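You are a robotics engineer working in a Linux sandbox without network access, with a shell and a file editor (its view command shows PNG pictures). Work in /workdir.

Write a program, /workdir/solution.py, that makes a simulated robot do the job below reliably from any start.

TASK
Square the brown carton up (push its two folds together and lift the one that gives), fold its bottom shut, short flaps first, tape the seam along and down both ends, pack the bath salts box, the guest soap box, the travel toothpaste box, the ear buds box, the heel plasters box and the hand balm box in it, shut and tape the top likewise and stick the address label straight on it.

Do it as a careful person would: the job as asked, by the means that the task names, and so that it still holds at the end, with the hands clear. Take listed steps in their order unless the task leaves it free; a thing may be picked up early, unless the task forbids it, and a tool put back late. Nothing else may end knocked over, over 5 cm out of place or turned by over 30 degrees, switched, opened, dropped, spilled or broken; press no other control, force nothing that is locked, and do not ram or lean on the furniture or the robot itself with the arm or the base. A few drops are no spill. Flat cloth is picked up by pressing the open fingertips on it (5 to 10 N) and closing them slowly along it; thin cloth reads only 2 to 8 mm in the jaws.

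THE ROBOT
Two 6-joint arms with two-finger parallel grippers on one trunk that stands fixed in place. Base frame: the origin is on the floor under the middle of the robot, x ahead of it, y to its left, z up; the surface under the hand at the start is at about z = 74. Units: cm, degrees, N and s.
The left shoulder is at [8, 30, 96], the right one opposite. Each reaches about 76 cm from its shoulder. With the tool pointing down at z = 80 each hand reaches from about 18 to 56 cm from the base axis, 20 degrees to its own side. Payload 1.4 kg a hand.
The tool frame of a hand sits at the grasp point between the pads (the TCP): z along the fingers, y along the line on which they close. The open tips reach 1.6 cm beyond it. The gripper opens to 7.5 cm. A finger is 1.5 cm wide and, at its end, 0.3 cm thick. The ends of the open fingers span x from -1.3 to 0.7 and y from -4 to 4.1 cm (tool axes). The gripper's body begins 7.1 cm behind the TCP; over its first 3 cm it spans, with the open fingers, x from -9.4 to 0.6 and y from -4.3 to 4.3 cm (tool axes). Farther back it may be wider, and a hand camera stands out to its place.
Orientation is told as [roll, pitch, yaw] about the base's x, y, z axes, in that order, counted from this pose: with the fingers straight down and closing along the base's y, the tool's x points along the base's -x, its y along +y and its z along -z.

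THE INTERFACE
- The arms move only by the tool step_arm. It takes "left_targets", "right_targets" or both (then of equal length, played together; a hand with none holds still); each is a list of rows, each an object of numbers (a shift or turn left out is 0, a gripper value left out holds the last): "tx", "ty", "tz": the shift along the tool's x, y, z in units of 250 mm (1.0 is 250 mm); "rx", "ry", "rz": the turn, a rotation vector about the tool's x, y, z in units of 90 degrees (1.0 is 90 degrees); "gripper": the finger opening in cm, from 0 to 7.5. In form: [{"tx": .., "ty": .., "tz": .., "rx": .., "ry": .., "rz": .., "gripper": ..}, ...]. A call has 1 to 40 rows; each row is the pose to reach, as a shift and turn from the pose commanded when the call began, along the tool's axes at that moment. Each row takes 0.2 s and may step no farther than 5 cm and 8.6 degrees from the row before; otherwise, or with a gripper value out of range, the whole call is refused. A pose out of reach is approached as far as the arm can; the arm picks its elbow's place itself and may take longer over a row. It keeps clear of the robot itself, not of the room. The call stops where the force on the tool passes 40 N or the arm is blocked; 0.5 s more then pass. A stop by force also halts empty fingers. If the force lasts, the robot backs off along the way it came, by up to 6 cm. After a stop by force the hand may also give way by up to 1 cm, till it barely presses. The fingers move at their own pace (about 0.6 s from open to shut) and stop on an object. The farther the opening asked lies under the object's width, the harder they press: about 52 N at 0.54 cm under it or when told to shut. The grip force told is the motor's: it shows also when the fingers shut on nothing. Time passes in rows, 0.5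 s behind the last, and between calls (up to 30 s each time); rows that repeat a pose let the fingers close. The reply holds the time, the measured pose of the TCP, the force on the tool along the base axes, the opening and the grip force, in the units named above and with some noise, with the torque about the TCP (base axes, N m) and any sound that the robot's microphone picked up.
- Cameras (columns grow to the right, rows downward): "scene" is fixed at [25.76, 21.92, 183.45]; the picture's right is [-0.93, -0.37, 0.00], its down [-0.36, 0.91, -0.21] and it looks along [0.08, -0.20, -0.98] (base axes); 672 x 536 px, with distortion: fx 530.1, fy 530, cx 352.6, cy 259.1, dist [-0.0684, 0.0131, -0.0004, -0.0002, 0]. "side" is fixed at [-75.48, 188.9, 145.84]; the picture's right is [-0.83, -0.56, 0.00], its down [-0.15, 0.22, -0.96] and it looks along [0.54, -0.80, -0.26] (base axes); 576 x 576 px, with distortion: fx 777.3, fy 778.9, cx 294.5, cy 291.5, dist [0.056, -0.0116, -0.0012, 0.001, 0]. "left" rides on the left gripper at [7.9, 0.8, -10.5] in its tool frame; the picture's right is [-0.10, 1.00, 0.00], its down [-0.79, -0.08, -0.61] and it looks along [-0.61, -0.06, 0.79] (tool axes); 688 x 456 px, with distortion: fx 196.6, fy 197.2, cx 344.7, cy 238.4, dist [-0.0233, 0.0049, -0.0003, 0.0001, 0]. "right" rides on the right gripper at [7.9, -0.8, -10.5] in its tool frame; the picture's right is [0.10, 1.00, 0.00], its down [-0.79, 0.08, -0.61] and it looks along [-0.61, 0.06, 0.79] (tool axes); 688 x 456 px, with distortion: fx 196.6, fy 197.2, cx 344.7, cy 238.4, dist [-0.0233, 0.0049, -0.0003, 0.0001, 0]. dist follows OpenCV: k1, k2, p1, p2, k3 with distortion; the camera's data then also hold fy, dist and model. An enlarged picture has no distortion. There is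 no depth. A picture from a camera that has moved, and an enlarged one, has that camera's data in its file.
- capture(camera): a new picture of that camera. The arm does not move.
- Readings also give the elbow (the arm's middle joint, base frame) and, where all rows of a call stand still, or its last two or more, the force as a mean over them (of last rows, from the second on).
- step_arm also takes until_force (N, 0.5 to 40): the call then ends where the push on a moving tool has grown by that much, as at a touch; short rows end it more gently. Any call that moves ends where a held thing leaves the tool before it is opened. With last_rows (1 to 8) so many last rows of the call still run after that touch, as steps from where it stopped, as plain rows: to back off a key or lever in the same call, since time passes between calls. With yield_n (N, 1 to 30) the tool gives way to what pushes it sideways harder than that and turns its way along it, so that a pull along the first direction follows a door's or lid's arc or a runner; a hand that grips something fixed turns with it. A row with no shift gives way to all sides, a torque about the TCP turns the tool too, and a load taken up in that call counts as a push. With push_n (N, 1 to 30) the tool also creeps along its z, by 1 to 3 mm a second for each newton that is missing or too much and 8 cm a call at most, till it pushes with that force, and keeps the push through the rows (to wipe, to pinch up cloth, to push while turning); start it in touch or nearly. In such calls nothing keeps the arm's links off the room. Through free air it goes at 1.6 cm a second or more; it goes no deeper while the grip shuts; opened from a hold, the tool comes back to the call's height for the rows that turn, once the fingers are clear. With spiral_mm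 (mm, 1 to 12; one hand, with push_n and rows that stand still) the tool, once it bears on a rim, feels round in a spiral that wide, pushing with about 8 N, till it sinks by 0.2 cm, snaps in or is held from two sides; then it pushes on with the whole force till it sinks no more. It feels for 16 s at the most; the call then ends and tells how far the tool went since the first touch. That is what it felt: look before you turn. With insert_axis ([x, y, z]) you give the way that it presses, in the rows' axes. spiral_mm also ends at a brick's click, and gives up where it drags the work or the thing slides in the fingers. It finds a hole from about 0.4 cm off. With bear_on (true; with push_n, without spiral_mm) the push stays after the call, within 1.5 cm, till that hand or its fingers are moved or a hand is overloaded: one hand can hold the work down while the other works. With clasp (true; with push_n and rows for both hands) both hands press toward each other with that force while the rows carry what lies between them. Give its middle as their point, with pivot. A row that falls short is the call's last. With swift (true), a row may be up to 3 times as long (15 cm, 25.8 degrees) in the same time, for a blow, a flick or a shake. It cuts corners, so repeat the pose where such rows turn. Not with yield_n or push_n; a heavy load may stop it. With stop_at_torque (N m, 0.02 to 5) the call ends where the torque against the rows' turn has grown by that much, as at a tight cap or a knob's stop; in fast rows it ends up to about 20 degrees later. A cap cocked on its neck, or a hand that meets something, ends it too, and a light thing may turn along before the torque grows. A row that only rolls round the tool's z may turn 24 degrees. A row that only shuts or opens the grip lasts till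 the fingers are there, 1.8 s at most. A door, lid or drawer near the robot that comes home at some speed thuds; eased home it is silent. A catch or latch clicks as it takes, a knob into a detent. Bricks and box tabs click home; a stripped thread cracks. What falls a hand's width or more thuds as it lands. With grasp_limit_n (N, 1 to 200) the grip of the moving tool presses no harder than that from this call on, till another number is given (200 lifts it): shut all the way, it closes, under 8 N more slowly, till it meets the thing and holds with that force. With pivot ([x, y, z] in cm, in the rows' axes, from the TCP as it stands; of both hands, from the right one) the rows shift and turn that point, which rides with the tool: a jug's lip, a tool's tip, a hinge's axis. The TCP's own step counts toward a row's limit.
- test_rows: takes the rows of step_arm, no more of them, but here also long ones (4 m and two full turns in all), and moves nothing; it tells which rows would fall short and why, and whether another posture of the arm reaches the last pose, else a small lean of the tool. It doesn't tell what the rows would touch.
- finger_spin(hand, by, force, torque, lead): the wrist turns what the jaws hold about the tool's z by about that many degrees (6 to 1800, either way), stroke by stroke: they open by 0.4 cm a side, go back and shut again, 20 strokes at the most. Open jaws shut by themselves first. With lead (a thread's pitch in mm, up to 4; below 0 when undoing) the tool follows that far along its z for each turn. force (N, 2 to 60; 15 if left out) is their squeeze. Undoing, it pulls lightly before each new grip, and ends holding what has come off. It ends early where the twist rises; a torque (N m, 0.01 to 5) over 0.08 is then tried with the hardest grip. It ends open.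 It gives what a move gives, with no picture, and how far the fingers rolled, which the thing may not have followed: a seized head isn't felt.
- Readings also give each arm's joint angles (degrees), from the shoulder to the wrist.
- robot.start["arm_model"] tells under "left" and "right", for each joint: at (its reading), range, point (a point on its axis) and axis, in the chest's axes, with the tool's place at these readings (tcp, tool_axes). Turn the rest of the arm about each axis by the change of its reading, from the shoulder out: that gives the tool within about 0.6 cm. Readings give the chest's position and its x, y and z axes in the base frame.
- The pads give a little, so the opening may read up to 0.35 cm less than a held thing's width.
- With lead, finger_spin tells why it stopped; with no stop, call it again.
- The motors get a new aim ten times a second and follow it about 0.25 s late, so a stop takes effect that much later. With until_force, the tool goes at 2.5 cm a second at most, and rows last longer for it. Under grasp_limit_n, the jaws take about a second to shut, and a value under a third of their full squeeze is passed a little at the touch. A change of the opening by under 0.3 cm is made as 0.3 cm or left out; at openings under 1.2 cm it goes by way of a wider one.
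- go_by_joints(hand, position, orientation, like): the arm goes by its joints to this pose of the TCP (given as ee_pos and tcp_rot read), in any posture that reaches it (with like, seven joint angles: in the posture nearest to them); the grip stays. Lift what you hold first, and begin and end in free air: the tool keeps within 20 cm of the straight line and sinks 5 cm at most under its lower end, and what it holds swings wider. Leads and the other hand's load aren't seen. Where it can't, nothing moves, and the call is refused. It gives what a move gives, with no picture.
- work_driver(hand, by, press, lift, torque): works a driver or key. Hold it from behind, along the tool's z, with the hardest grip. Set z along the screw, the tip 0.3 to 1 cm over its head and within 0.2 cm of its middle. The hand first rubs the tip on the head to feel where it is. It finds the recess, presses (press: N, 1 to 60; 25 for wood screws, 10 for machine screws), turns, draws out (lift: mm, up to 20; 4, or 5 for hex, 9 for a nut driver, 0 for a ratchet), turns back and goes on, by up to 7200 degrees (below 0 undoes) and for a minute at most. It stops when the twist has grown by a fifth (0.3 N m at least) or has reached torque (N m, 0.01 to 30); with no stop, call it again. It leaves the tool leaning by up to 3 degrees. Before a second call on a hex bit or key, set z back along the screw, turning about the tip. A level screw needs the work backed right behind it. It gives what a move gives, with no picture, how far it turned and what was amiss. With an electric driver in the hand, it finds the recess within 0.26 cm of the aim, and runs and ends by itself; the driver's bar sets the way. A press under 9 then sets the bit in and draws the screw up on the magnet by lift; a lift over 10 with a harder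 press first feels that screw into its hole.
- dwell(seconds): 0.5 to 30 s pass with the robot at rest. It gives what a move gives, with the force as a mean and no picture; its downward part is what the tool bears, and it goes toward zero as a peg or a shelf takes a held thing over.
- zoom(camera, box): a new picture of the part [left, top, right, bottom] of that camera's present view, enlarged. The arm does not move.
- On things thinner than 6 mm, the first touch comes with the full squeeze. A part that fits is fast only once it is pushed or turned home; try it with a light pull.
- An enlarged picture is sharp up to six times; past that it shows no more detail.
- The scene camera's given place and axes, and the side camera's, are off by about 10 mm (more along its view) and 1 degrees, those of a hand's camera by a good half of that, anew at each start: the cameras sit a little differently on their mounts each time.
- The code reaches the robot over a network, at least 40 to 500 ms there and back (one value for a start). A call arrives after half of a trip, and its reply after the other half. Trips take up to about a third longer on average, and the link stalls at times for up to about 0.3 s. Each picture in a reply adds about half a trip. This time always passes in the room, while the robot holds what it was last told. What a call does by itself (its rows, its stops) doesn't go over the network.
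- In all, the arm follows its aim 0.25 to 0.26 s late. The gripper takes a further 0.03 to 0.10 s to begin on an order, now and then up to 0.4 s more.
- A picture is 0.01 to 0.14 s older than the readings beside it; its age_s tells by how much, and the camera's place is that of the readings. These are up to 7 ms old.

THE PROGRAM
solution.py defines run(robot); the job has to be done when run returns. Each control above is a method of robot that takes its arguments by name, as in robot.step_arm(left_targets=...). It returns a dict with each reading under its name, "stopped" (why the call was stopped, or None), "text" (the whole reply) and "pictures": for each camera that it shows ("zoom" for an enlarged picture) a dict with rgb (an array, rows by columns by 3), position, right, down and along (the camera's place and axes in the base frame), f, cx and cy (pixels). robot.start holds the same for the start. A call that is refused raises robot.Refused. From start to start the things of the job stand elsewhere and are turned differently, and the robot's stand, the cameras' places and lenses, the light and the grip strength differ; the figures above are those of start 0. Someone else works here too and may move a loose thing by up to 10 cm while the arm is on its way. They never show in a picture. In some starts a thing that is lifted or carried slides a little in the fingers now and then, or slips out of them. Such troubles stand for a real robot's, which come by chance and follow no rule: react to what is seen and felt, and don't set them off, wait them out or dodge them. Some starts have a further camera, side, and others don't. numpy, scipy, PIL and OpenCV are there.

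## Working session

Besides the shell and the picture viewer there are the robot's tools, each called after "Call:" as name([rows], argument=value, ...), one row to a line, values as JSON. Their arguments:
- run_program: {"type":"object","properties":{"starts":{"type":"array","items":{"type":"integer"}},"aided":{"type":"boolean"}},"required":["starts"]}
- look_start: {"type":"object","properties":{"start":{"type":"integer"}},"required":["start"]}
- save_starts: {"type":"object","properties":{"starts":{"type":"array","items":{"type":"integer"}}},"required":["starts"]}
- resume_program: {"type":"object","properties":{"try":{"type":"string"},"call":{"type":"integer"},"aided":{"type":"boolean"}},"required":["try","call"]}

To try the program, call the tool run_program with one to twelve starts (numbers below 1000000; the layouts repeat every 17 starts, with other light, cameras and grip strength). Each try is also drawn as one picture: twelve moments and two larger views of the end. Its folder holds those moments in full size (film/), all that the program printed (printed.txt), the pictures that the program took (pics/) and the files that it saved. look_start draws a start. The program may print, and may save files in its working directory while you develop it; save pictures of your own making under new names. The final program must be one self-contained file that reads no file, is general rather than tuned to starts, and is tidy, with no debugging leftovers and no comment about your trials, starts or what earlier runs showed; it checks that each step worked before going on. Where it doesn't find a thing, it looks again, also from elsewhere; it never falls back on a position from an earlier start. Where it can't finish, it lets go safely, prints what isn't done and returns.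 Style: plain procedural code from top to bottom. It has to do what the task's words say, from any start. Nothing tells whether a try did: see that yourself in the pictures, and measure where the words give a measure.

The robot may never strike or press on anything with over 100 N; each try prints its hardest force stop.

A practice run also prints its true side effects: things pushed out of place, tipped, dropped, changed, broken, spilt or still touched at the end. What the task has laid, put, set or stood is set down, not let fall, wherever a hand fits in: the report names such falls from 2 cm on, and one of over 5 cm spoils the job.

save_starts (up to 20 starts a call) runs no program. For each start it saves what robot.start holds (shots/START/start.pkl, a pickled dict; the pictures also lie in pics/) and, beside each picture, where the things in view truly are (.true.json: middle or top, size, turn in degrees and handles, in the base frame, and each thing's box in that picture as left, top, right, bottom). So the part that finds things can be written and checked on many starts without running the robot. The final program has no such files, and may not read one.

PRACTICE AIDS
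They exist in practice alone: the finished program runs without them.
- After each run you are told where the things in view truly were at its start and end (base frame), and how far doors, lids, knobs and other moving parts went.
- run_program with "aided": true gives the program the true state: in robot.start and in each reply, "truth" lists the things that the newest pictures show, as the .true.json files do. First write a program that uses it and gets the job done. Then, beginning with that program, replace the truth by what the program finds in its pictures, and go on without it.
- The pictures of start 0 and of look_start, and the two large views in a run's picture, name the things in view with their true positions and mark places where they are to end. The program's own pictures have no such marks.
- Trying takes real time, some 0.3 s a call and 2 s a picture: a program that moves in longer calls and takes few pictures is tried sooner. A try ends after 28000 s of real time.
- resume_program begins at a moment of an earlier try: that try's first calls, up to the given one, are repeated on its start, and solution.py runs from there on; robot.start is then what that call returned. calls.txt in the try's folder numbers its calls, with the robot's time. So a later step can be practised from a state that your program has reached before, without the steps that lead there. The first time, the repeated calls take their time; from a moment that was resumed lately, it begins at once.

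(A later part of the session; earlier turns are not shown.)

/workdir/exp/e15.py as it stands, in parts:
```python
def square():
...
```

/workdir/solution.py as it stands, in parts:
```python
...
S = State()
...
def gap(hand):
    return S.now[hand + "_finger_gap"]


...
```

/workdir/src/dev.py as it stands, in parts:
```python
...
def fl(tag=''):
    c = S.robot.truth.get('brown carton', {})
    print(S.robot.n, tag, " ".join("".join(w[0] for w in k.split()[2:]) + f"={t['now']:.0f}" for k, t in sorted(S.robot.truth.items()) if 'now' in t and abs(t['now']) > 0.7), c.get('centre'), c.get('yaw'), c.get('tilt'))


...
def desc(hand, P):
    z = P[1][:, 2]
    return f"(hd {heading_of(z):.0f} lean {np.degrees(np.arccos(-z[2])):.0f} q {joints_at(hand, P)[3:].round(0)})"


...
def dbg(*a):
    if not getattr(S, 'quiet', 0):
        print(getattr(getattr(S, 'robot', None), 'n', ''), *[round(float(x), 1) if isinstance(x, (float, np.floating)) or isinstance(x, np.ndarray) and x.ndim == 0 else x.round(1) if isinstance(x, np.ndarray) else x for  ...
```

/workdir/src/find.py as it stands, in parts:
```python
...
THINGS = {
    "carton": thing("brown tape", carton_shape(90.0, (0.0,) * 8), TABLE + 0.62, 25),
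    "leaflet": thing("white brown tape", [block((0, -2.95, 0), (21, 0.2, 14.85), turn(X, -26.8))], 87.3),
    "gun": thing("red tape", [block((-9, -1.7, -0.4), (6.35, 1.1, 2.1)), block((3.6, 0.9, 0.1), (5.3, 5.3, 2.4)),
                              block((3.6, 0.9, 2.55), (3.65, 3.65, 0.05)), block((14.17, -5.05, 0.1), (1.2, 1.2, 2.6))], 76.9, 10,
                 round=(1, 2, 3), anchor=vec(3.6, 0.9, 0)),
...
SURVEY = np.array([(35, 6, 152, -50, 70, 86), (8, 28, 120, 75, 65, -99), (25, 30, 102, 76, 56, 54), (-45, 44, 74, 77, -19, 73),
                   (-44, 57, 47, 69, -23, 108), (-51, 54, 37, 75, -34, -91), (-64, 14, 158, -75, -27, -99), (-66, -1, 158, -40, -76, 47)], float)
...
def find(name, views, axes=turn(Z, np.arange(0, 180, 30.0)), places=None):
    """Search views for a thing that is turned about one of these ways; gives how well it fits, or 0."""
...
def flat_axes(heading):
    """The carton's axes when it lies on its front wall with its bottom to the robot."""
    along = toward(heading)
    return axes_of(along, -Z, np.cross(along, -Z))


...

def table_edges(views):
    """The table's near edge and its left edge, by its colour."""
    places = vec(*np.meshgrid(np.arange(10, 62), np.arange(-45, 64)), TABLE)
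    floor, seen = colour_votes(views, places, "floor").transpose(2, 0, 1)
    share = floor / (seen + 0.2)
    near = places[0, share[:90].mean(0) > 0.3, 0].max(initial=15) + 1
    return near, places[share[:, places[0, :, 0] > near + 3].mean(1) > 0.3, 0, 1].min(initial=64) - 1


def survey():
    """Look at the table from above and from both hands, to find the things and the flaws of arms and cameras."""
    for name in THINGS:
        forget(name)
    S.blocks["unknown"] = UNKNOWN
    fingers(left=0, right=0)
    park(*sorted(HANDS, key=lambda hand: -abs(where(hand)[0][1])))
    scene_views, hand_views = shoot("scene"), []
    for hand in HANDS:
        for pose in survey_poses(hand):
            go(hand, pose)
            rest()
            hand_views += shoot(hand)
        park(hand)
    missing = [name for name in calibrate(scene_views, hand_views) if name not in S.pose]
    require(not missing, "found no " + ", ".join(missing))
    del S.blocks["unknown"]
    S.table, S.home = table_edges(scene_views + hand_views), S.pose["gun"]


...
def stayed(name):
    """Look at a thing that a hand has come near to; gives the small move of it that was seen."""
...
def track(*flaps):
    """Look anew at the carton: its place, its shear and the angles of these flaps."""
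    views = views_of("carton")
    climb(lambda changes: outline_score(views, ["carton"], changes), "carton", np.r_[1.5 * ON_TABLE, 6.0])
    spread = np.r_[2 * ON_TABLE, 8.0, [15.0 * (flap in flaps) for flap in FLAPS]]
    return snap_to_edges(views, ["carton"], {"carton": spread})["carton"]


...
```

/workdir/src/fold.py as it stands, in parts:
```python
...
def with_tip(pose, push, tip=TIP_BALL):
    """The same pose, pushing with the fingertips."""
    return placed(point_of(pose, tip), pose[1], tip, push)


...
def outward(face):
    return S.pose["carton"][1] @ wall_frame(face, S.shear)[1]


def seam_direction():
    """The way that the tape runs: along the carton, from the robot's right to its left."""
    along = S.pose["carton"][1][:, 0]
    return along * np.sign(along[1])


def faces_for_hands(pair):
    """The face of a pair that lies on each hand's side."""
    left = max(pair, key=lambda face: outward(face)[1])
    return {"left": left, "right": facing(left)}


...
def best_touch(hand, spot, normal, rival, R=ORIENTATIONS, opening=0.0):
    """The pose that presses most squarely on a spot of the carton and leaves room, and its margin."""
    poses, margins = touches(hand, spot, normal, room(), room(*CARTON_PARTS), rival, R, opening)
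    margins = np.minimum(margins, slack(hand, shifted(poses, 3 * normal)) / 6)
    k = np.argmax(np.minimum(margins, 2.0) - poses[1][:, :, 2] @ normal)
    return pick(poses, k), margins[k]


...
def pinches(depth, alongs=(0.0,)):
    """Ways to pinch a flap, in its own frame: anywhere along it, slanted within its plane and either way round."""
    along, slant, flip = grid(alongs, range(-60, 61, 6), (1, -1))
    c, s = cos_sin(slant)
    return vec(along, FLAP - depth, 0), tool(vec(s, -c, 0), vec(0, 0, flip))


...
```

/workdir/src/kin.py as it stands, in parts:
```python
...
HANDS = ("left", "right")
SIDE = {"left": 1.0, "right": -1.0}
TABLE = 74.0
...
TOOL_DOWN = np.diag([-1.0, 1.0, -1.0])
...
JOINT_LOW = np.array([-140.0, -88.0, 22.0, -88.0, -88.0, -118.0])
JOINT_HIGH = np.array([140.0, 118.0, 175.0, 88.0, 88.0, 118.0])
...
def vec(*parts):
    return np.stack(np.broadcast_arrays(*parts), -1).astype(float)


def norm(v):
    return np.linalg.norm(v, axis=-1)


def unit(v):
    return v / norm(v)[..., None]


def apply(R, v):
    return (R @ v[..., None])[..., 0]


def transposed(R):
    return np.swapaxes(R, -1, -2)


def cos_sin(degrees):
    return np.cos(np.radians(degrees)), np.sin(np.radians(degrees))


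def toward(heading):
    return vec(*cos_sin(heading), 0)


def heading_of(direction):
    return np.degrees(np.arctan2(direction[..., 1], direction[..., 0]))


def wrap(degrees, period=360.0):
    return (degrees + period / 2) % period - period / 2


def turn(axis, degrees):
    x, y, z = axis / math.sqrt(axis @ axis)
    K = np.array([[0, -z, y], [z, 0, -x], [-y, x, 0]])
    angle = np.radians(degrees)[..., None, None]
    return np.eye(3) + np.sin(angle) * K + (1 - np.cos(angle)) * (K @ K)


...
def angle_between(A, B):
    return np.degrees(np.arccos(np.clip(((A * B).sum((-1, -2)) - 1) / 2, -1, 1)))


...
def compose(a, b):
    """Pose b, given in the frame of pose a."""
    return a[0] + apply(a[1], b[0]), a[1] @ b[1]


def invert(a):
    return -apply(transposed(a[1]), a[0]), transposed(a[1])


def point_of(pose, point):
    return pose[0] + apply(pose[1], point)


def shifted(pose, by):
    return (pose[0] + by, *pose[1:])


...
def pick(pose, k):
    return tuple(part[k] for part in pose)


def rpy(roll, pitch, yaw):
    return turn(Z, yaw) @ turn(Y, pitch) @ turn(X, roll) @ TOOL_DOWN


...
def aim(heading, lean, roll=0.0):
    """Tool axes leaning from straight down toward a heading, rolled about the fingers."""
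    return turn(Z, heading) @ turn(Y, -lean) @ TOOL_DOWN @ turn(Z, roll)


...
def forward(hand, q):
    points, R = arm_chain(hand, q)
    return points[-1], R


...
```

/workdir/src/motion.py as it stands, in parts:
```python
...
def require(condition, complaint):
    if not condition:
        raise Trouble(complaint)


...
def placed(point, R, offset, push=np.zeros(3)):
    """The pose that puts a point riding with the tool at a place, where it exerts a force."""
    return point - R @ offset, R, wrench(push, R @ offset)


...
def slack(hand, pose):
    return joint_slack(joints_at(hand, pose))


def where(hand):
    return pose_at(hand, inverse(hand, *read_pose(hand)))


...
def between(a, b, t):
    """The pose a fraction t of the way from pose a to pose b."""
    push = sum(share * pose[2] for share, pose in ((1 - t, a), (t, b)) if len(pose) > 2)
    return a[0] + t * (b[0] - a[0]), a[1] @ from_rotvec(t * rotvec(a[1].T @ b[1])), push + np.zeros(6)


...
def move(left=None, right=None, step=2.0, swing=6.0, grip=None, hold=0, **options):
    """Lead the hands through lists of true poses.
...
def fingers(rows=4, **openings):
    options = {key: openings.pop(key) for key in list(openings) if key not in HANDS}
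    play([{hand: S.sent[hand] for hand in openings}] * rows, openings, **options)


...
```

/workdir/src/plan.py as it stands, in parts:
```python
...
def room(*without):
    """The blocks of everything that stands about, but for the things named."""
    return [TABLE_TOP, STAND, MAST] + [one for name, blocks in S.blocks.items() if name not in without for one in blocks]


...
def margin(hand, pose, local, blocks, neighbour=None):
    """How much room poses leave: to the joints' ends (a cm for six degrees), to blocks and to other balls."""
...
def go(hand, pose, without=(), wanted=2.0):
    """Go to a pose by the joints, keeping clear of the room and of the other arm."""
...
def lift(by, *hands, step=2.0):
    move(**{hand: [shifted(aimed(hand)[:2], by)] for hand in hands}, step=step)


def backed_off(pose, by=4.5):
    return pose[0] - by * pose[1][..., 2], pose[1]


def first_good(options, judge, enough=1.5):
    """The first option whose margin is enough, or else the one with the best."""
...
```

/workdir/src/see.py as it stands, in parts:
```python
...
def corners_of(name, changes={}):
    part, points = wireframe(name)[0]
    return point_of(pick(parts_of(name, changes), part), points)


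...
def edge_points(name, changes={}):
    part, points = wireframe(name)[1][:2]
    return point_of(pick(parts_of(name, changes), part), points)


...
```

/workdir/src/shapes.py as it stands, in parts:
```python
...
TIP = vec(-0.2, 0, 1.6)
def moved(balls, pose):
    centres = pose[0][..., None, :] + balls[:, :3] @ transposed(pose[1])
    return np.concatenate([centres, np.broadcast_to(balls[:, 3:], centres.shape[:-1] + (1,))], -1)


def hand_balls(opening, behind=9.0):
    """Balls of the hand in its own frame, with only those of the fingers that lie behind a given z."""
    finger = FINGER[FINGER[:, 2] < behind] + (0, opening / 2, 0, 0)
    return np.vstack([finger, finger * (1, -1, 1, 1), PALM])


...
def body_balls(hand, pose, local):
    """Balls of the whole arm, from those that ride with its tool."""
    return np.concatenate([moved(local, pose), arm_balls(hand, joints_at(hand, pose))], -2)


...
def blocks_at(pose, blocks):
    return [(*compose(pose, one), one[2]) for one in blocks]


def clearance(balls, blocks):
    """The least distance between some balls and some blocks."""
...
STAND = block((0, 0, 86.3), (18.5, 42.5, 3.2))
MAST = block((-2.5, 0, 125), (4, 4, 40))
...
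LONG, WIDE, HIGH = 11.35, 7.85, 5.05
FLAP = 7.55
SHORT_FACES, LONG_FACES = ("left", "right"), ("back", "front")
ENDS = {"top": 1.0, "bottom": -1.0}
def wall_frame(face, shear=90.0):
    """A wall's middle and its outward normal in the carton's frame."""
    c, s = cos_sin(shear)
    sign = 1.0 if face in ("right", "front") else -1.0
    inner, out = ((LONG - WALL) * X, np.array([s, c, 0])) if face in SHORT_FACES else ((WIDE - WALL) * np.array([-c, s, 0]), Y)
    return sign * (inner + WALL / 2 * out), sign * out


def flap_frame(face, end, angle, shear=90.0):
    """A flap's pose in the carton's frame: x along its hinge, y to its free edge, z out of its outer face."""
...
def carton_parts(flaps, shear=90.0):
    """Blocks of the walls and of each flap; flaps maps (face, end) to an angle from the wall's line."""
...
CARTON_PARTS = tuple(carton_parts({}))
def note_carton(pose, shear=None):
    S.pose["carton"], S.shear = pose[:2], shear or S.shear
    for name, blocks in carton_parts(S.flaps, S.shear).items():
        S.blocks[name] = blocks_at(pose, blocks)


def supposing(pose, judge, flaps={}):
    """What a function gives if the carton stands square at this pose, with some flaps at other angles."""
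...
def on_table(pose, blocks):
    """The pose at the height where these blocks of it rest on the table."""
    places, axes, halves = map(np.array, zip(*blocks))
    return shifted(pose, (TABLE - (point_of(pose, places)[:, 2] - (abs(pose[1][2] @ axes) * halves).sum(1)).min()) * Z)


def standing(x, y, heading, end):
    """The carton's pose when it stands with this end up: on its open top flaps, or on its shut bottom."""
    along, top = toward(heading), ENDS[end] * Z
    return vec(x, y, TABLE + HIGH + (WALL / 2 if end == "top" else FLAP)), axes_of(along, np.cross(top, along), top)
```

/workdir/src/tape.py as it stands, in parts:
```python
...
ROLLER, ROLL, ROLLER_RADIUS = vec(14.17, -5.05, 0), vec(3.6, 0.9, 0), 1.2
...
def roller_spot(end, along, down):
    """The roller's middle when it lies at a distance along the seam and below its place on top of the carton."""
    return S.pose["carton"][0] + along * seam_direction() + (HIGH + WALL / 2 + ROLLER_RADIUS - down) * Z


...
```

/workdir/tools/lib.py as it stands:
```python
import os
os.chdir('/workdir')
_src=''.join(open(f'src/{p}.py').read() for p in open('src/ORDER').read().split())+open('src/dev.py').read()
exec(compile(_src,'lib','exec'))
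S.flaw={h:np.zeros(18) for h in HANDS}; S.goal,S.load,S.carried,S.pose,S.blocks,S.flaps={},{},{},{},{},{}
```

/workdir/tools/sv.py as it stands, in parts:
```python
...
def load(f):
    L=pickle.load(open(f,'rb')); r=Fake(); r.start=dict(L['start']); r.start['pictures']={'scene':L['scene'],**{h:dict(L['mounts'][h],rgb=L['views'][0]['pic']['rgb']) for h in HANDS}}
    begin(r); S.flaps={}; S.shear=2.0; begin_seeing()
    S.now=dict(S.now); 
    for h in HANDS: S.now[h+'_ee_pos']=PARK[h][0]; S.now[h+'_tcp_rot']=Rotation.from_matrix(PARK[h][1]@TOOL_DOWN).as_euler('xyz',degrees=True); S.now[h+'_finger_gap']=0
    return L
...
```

```bash
cd /workdir && python3 - <<'E'
s=open('src/find.py').read()
a=s.index('def table_edges'); b=s.index('def survey():')
s=s[:a]+s[b:]
s=s.replace('''    S.table, S.home = table_edges(scene_views + hand_views), S.pose["gun"]
''','''    S.near_edge, S.home = min(corners_of(name)[:, 0].min() for name in THINGS), S.pose["gun"]
''')
open('src/find.py','w').write(s)
E
cat > src/square.py <<'E'


# ---------------------------------------------------------------- squaring the carton up

# For each angle between the walls: the push along the diagonal, the push down on the right fold, the right
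# fingers' tilt toward the carton, the height of the left fingertips, and how far the carton has slid along.
SQUARING = np.array([(2, 10, 0, 15, 0.2, 0), (9, 22, 0, 15, 0.2, 0), (16, 22, 0, 15, 0.2, 0), (30, 16, 0, 14, 0.2, 0),
                     (50, 10, 0, 10, 0.2, 0), (70, 7, 0, 4, 0.4, 0), (88, 5, 0, 0, 0.9, 1), (105, 4, 2, -5, 0.6, 1), (120, 3, 6, -8, 0.6, 1)])
SPRING_BACK = ((130, 7), (138, 6), (125, 4), (110, 2), (95, 1), (85, 0))
FINGER_BACK, FINGER_SLOPE = vec(-1.3, 0, 1.6), vec(-0.7, 0, -1)


def flat_place(pose):
    """Where the lying carton's lower wall has its middle, and its heading."""
    return point_of(pose, wall_frame("front", S.shear)[0]) * (1, 1, 0) + TABLE * Z, heading_of(pose[1][:, 0])


def squaring_place():
    return vec(47.5, np.clip(flat_place(S.pose["carton"])[0][1], -4, 5), TABLE), -90.0


def at_folds(place, heading, angle, push, down=0.0, tilt=15.0, height=0.2, leans=(8.0, 10.0)):
    """The hands' poses at the two folds. The right fold lies under the sloping back of the fingers and rises with them."""
    along, frame, (c, s) = toward(heading), turn(Z, heading + 90), cos_sin(angle)
    left = place - (11 + 0.35 * s) * along + height * Z
    right = place + (11 + 15 * c + 0.35 * s) * along + (15 * s + 0.9) * Z
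    way = unit(left - right)
    left_axes = frame @ rpy(-30 - max(angle - 60, 0) / 3, -leans[0], 0)
    right_axes = frame @ turn(X, tilt) @ turn(Y, -leans[1] - 0.3 * min(angle, 70)) @ TOOL_DOWN @ turn(Z, -90)
    return {"left": placed(left, left_axes, TIP, -push * way * (1, 1, 0) - 3 * Z * (angle < 60)),
            "right": placed(right, right_axes, FINGER_BACK + min(1.5, 0.6 + angle / 40) * FINGER_SLOPE, push * way - down * Z)}


def reach_for_folds(place, heading):
    """The hands' leans that suit this place best, and their poses just outside the folds."""
    options = np.arange(-20.0, 45, 6)
    leans, outside = [], {}
    for hand in HANDS:
        poses = [shifted(at_folds(place, heading, S.shear, 0, leans=(lean, lean))[hand][:2], -1.8 * SIDE[hand] * toward(heading)) for lean in options]
        margins = [min(margin(hand, pose, hand_balls(0), room(*CARTON_PARTS)[1:]), slack(hand, shifted(pose, 4 * Z)) / 6, 2.5) for pose in poses]
        k = np.argmax(margins - abs(options - 10) / 30)
        dbg('folds', hand, options[k], margins[k])
        leans.append(options[k])
        outside[hand] = poses[k]
    return np.array(leans), outside


def push_folds_together(strength):
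    """Take the flat carton between the fingertips, slide it to where there is room, and open it well past square."""
    start, end = flat_place(S.pose["carton"]), squaring_place()
    leans, outside = reach_for_folds(*start)
    fingers(left=0, right=0)
    for hand in HANDS:
        go(hand, shifted(outside[hand], 4 * Z))
    stayed("carton")
    start, angle = flat_place(S.pose["carton"]), S.shear
    leans, outside = reach_for_folds(*start)
    move(**{hand: [shifted(pose, 3 * Z), with_tip(pose, -3 * Z)] for hand, pose in outside.items()}, step=0.8)
    rows = [at_folds(start[0] + t * (end[0] - start[0]), start[1] + t * wrap(end[1] - start[1]), angle, push, 2.0 * (angle < 8),
                     leans=leans + t * ((8, 10) - leans)) for t, push in ((0, 5), (0, 9), (0.25, 9), (0.5, 9), (0.75, 9), (1, 9))]
    move(**{hand: [row[hand] for row in rows] for hand in HANDS}, step=1.0, swing=3.0)
    dbg(fl('slid'))
    slide = max(end[0][1] + 3, 0) * toward(end[1])
    for stage, push, down, tilt, height, slid in SQUARING[SQUARING[:, 0] >= angle - 3]:
        poses = at_folds(end[0] + slid * slide, end[1], stage, strength * push, down, tilt, height)
        move([poses["left"]], [poses["right"]], step=1.0)
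        dbg(fl(stage))
    move([shifted(poses["left"][:2], 14 * unit(Z - toward(end[1])))])
    rows = [at_folds(end[0] + slide, end[1], stage, 0, down, tilt)["right"] for stage, down in SPRING_BACK]
    move(right=[row for row in rows for _ in range(2)] + [shifted(rows[-1][:2], 5 * toward(end[1]) + 3 * Z)], step=1.0)
    R = flat_axes(end[1])
    note_carton((end[0] + slide + 4 * toward(end[1]) + WIDE * Z, R), 88.0)


def square_up():
    for strength in (1.0, 1.15, 1.2):
        track()
        if S.shear > 55:
            return
        push_folds_together(strength)
        stand_by(*HANDS)
    track()
    require(S.shear > 55, "the carton stays flat")
E
cat > src/turn.py <<'E'


# ---------------------------------------------------------------- moving and turning the carton

def carton_blocks(*without):
    return [one for name, blocks in carton_parts(S.flaps, S.shear).items() if name not in without for one in blocks]


def carton_margin(poses):
    """How far the carton keeps from all else at these poses."""
    points = point_of(invert(S.pose["carton"]), edge_points("carton")[::3])
    balls = np.c_[points, np.zeros(len(points))]
    return min(clearance(moved(balls, pose), room(*CARTON_PARTS)[1:]) for pose in poses)


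def tumble(start, angle, place, heading):
    """The carton's poses as it is turned about its long axis, just over the table, while it goes to a place and heading."""
    spin = wrap(heading - heading_of(start[1][:, 0]), 180)
    return [shifted(on_table((start[0] + t * (place - start[0]), turn(Z, t * spin) @ start[1] @ turn(X, t * angle)), carton_blocks()),
                    0.2 * (0 < t < 1) * Z) for t in np.linspace(0, 1, 7)]


def flap_grips(face, end, alongs=(-4, 0, 4)):
    return compose(flap_frame(face, end, S.flaps.get((face, end), 0.0), S.shear), pinches(1.5, alongs))


def best_grip(hand, face, end, poses):
    """The margin and the pose, in the carton's frame, of the pinch of a flap that leaves most room through all these poses."""
    grips = flap_grips(face, end)
    margins = [margin(hand, compose(pose, grips), hand_balls(4.0), room(*CARTON_PARTS)) for pose in poses]
    margins.append(2 * clearance(moved(hand_balls(4.0, -0.5), compose(poses[0], grips)), blocks_at(S.pose["carton"], carton_blocks((face, end)))))
    margins += [slack(hand, backed_off(compose(pose, grips))) / 6 for pose in (poses[0], poses[-1])]
    least = np.minimum.reduce(margins)
    k = np.argmax(np.minimum(least, 2.5) + 0.05 * np.mean(margins, 0))
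    return least[k], pick(grips, k)


def reach_in(hand, pose, opening, back=4.5):
    """Bring the open fingers round a flap, after a last look at the carton."""
    fingers(**{hand: opening})
    go(hand, backed_off(pose, back))
    pose = compose(stayed("carton"), pose)
    move(**{hand: [pose]}, step=1.0)
    return pose


def pinched(*hands):
    require(all(0.1 < gap(hand) < 0.6 for hand in hands), "the fingers missed the flap")


def carry(hand, grip, poses):
    """Lead the pinched carton through its poses, let go of it and draw the fingers back."""
    pinched(hand)
    move(**{hand: [compose(pose, grip) for pose in poses]}, step=1.2, swing=4.0, hold=2)
    dbg(fl('carried'))
    fingers(**{hand: 3.0})
    note_carton(poses[-1])
    move(**{hand: [backed_off(compose(poses[-1], grip))]}, step=1.5)


def plan_raise(end, place, heading):
    """The margin, the grip and the poses with which the left hand stands the lying carton up with this end on top.

    Where the hand cannot lie level it meets the upper flap askew, which bends a little."""
    start, face = S.pose["carton"], max(LONG_FACES, key=lambda face: outward(face)[2])
    way = np.sign((start[1] @ turn(X, 90.0))[2, 2]) * ENDS[end]
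    poses, plans = tumble(start, 90 * way, place, heading), []
    line = point_of(compose(start, flap_frame(face, end, 0, S.shear)), (FLAP - 1.5) * Y)
    for tilt in (0, 20):
        askew = turn(start[1][:, 0], way * tilt)
        path = [(line + askew @ (start[0] - line), askew @ start[1])] + poses[1 + tilt // 15:]
        least, grip = best_grip("left", face, end, path)
        plans.append((min(least, carton_margin(poses), 2.0) - tilt / 40, grip, path))
    return max(plans, key=lambda plan: plan[0])


def raise_carton(end, spots):
    spot = first_good(spots, lambda spot: plan_raise(end, *spot)[0], 1.3)
    least, grip, poses = plan_raise(end, *spot)
    dbg('raise', spot, least, desc('left', compose(poses[0], grip)), desc('left', compose(poses[-1], grip)))
    pinch = reach_in("left", compose(poses[0], grip), 4.0)
    move([shifted(pinch, angle_between(poses[0][1], S.pose["carton"][1]) / 14 * Z)], grip={"left": 0}, step=0.5, hold=4)
    carry("left", grip, poses[1:])


def plan_laying(place, heading):
    """The margin, the grip and the poses with which the right hand lays the carton on its near wall: it pinches
    the far top flap by its end, past the short flap."""
    start, far = S.pose["carton"], faces_for_hands(LONG_FACES)["left"]
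    poses = tumble(start, 90 if far == "back" else -90, place, heading)
    inward = -seam_direction()
    pinch = point_of(compose(start, flap_frame(far, "top", 0, S.shear)), 3.2 * Y) - 10.3 * inward, aim(heading_of(inward), 50, 180)
    grip = compose(invert(start), pinch)
    hands = [compose(pose, grip) for pose in poses] + [backed_off(compose(poses[-1], grip), 5)]
    least = min(margin("right", pose, hand_balls(3.0), room(*CARTON_PARTS)) for pose in hands)
    return min(least, carton_margin(poses)), grip, poses


def lay_on_side(spots):
    def judge(spot):
        least, _, poses = plan_laying(*spot)
        return min(least, supposing(poses[-1], lambda: plan_raise("top", *UPRIGHT_SPOTS[0])[0])) if least > 0 else least

    spot = first_good(spots, judge, 1.3)
    least, grip, poses = plan_laying(*spot)
    pinch, inward = compose(poses[0], grip), -seam_direction()
    far = outward(faces_for_hands(LONG_FACES)["left"])
    press, also = best_touch("left", roller_spot(-1, ROLLER_RADIUS - 0.5) + 5 * far, Z, body_balls("right", pinch, hand_balls(3.0)) + (0, 0, 0, 3))
    dbg('lay', spot, least, also)
    fingers(right=3.0, left=0)
    go("right", shifted(pinch, -4.5 * inward + Z))
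    go("left", shifted(press, 3 * Z))
    move([press, with_tip(press, -22 * Z)], step=0.8)
    move(right=[shifted(pinch, -2.5 * inward), with_tip(pinch, 6 * inward)], step=0.6, hold=2)
    fingers(5, right=0)
    move([press], [pinch], step=0.8)
    lift(4 * Z, "left")
    stand_by("left")
    carry("right", grip, poses[1:])


def slide_carton(end, target):
    """Pinch a long flap and slide the standing carton to a pose."""
    for _ in range(3):
        if norm(target[0] - S.pose["carton"][0]) < 1.5 and angle_between(target[1], S.pose["carton"][1]) < 3.5:
            return
        poses = [between(S.pose["carton"], target, t)[:2] for t in np.linspace(0, 1, 5)]
        least, grip, hand = max([(*best_grip(hand, face, end, poses), hand) for hand in HANDS for face in LONG_FACES], key=lambda plan: plan[0])
        dbg('slide', hand, least, desc(hand, compose(poses[0], grip)), desc(hand, compose(poses[-1], grip)))
        reach_in(hand, compose(poses[0], grip), 4.0)
        fingers(5, **{hand: 0})
        carry(hand, grip, poses[1:] + [target])
        stand_by(hand)
        track()


def spot_pose(spot, end):
    """The standing carton's pose at a place and heading, turned whichever way round is nearer."""
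    heading = heading_of(S.pose["carton"][1][:, 0])
    return standing(*spot[0][:2], heading + wrap(spot[1] - heading, 180), end)


def spots(*ranges):
    return [(vec(x, y, TABLE), heading) for x, y, heading in itertools.product(*ranges)]


UPSIDE_DOWN_SPOTS = spots((44,), (-5,), (-65, -55))
LYING_SPOTS = spots((50, 47, 44), (-7, -11), (-44, -34, -54))
UPRIGHT_SPOTS = spots((47,), (-7,), (-24, -44))
PACKING_SPOT = vec(43, -15, TABLE), -65
SEAM_SPOTS = spots((50, 48, 46), (-7, -10, -13), (-26, -30, -35))
E
```

```text
(no output)
```

```bash
cd /workdir && cat > tmp/t8.py <<'E'
exec(open('/workdir/tools/sv.py').read())
C=np.array([pickle.load(open(f'shots/{n}/start.pkl','rb'))['pictures']['scene']['position'] for n in range(34) if os.path.exists(f'shots/{n}/start.pkl')]); print(C.min(0),C.max(0))
cam=vec(7.9,0.8,-10.5); along=vec(-0.61,-0.06,0.79); T=vec(47,-7,85)
for q in SURVEY:
    p,R=forward('left',q); e=p+R@cam; d=R.T@unit(T-e); print(q,p.round(),e.round(),d.round(2),norm(T-e).round())
rng=np.random.default_rng(0); Q=rng.uniform(JOINT_LOW+10,JOINT_HIGH-10,(400000,6)); Q[:,0]=rng.uniform(-10,70,len(Q))
p,R=forward('left',Q); e=p+R@cam; d=apply(transposed(R),unit(T-e))
ok=(d@unit(vec(-0.05,0,1))>0.93)&(e[:,2]>98)&(e[:,2]<112)&(e[:,0]>35)
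Q=Q[ok]; B=body_balls('left',(p[ok],R[ok]),hand_balls(7.5)); ymin=(B[:,-60:,1]-B[:,-60:,3]).min(1); hb=moved(hand_balls(7.5),(p[ok],R[ok])); ymin=(hb[...,1]-hb[...,3]).min(1); zmin=(hb[...,2]-hb[...,3]).min(1)
good=(ymin>30)&(zmin>92)&(clearance(B,[STAND,MAST])>3)
k=np.argsort(np.where(good,norm(T-e[ok])+0.1*abs(Q[:,5])+0.2*abs(Q[:,4]),999))[:8]
for i in k: print(Q[i].round(),p[ok][i].round(),e[ok][i].round(),ymin[i].round(),zmin[i].round(),d[ok][i].round(2))
E
python3 tmp/t8.py
```

```text
[ -4.66 -27.56 176.45] [ 72.88  38.43 213.65]
[ 35.   6. 152. -50.  70.  86.] [43. 39. 96.] [39. 51. 95.] [-0.63 -0.35  0.69] 60.0
[  8.  28. 120.  75.  65. -99.] [34. 17. 94.] [ 41.  24. 102.] [ 0.14 -0.33  0.93] 36.0
[ 25.  30. 102.  76.  56.  54.] [34. 30. 91.] [26. 40. 93.] [-0.38 -0.21  0.9 ] 52.0
[-45.  44.  74.  77. -19.  73.] [39. 10. 88.] [ 43.  11. 101.] [-0.76  0.58  0.29] 24.0
[-44.  57.  47.  69. -23. 108.] [52.  0. 90.] [ 55.   1. 102.] [-0.81  0.17  0.56] 21.0
[-51.  54.  37.  75. -34. -91.] [44. -8. 94.] [ 34. -15.  98.] [-0.26  0.03  0.97] 20.0
[-64.  14. 158. -75. -27. -99.] [28. -6. 96.] [15. -6. 97.] [-0.56  0.21  0.8 ] 35.0
[-66.  -1. 158. -40. -76.  47.] [31. 16. 96.] [19. 22. 95.] [-0.72 -0.42  0.55] 42.0
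[ 25.  37.  69.  73.  58. -18.] [ 48.  33. 101.] [ 37.  37. 107.] 31.0 96.0 [ 0.22 -0.02  0.97]
[ 40.  10. 112.  70.  47. -87.] [37. 36. 99.] [ 36.  39. 112.] 32.0 95.0 [0.13 0.27 0.95]
[  39.   14.  108.   68.   54. -104.] [ 40.  37. 100.] [ 40.  42. 112.] 33.0 94.0 [-0.09  0.36  0.93]
[ -3.  64.  51.  71.  73. -74.] [54. 11. 95.] [ 52.  19. 105.] 9.0 86.0 [-0.33  0.15  0.93]
[-10.  31.  97.  35.  43. -52.] [44. 10. 91.] [ 36.  14. 100.] 6.0 87.0 [-0.17 -0.28  0.94]
[12.  1. 89. 68. 52. 90.] [ 42.  27. 109.] [ 40.  40. 110.] 24.0 106.0 [-0.23 -0.22  0.95]
[ -5.   6. 106.  55.  51.  77.] [39. 17. 98.] [39. 30. 98.] 15.0 96.0 [-0.31  0.13  0.94]
[ 2. 22. 73. 53. 70. 14.] [ 47.  16. 110.] [ 40.  26. 107.] 13.0 106.0 [0.2  0.19 0.96]
```

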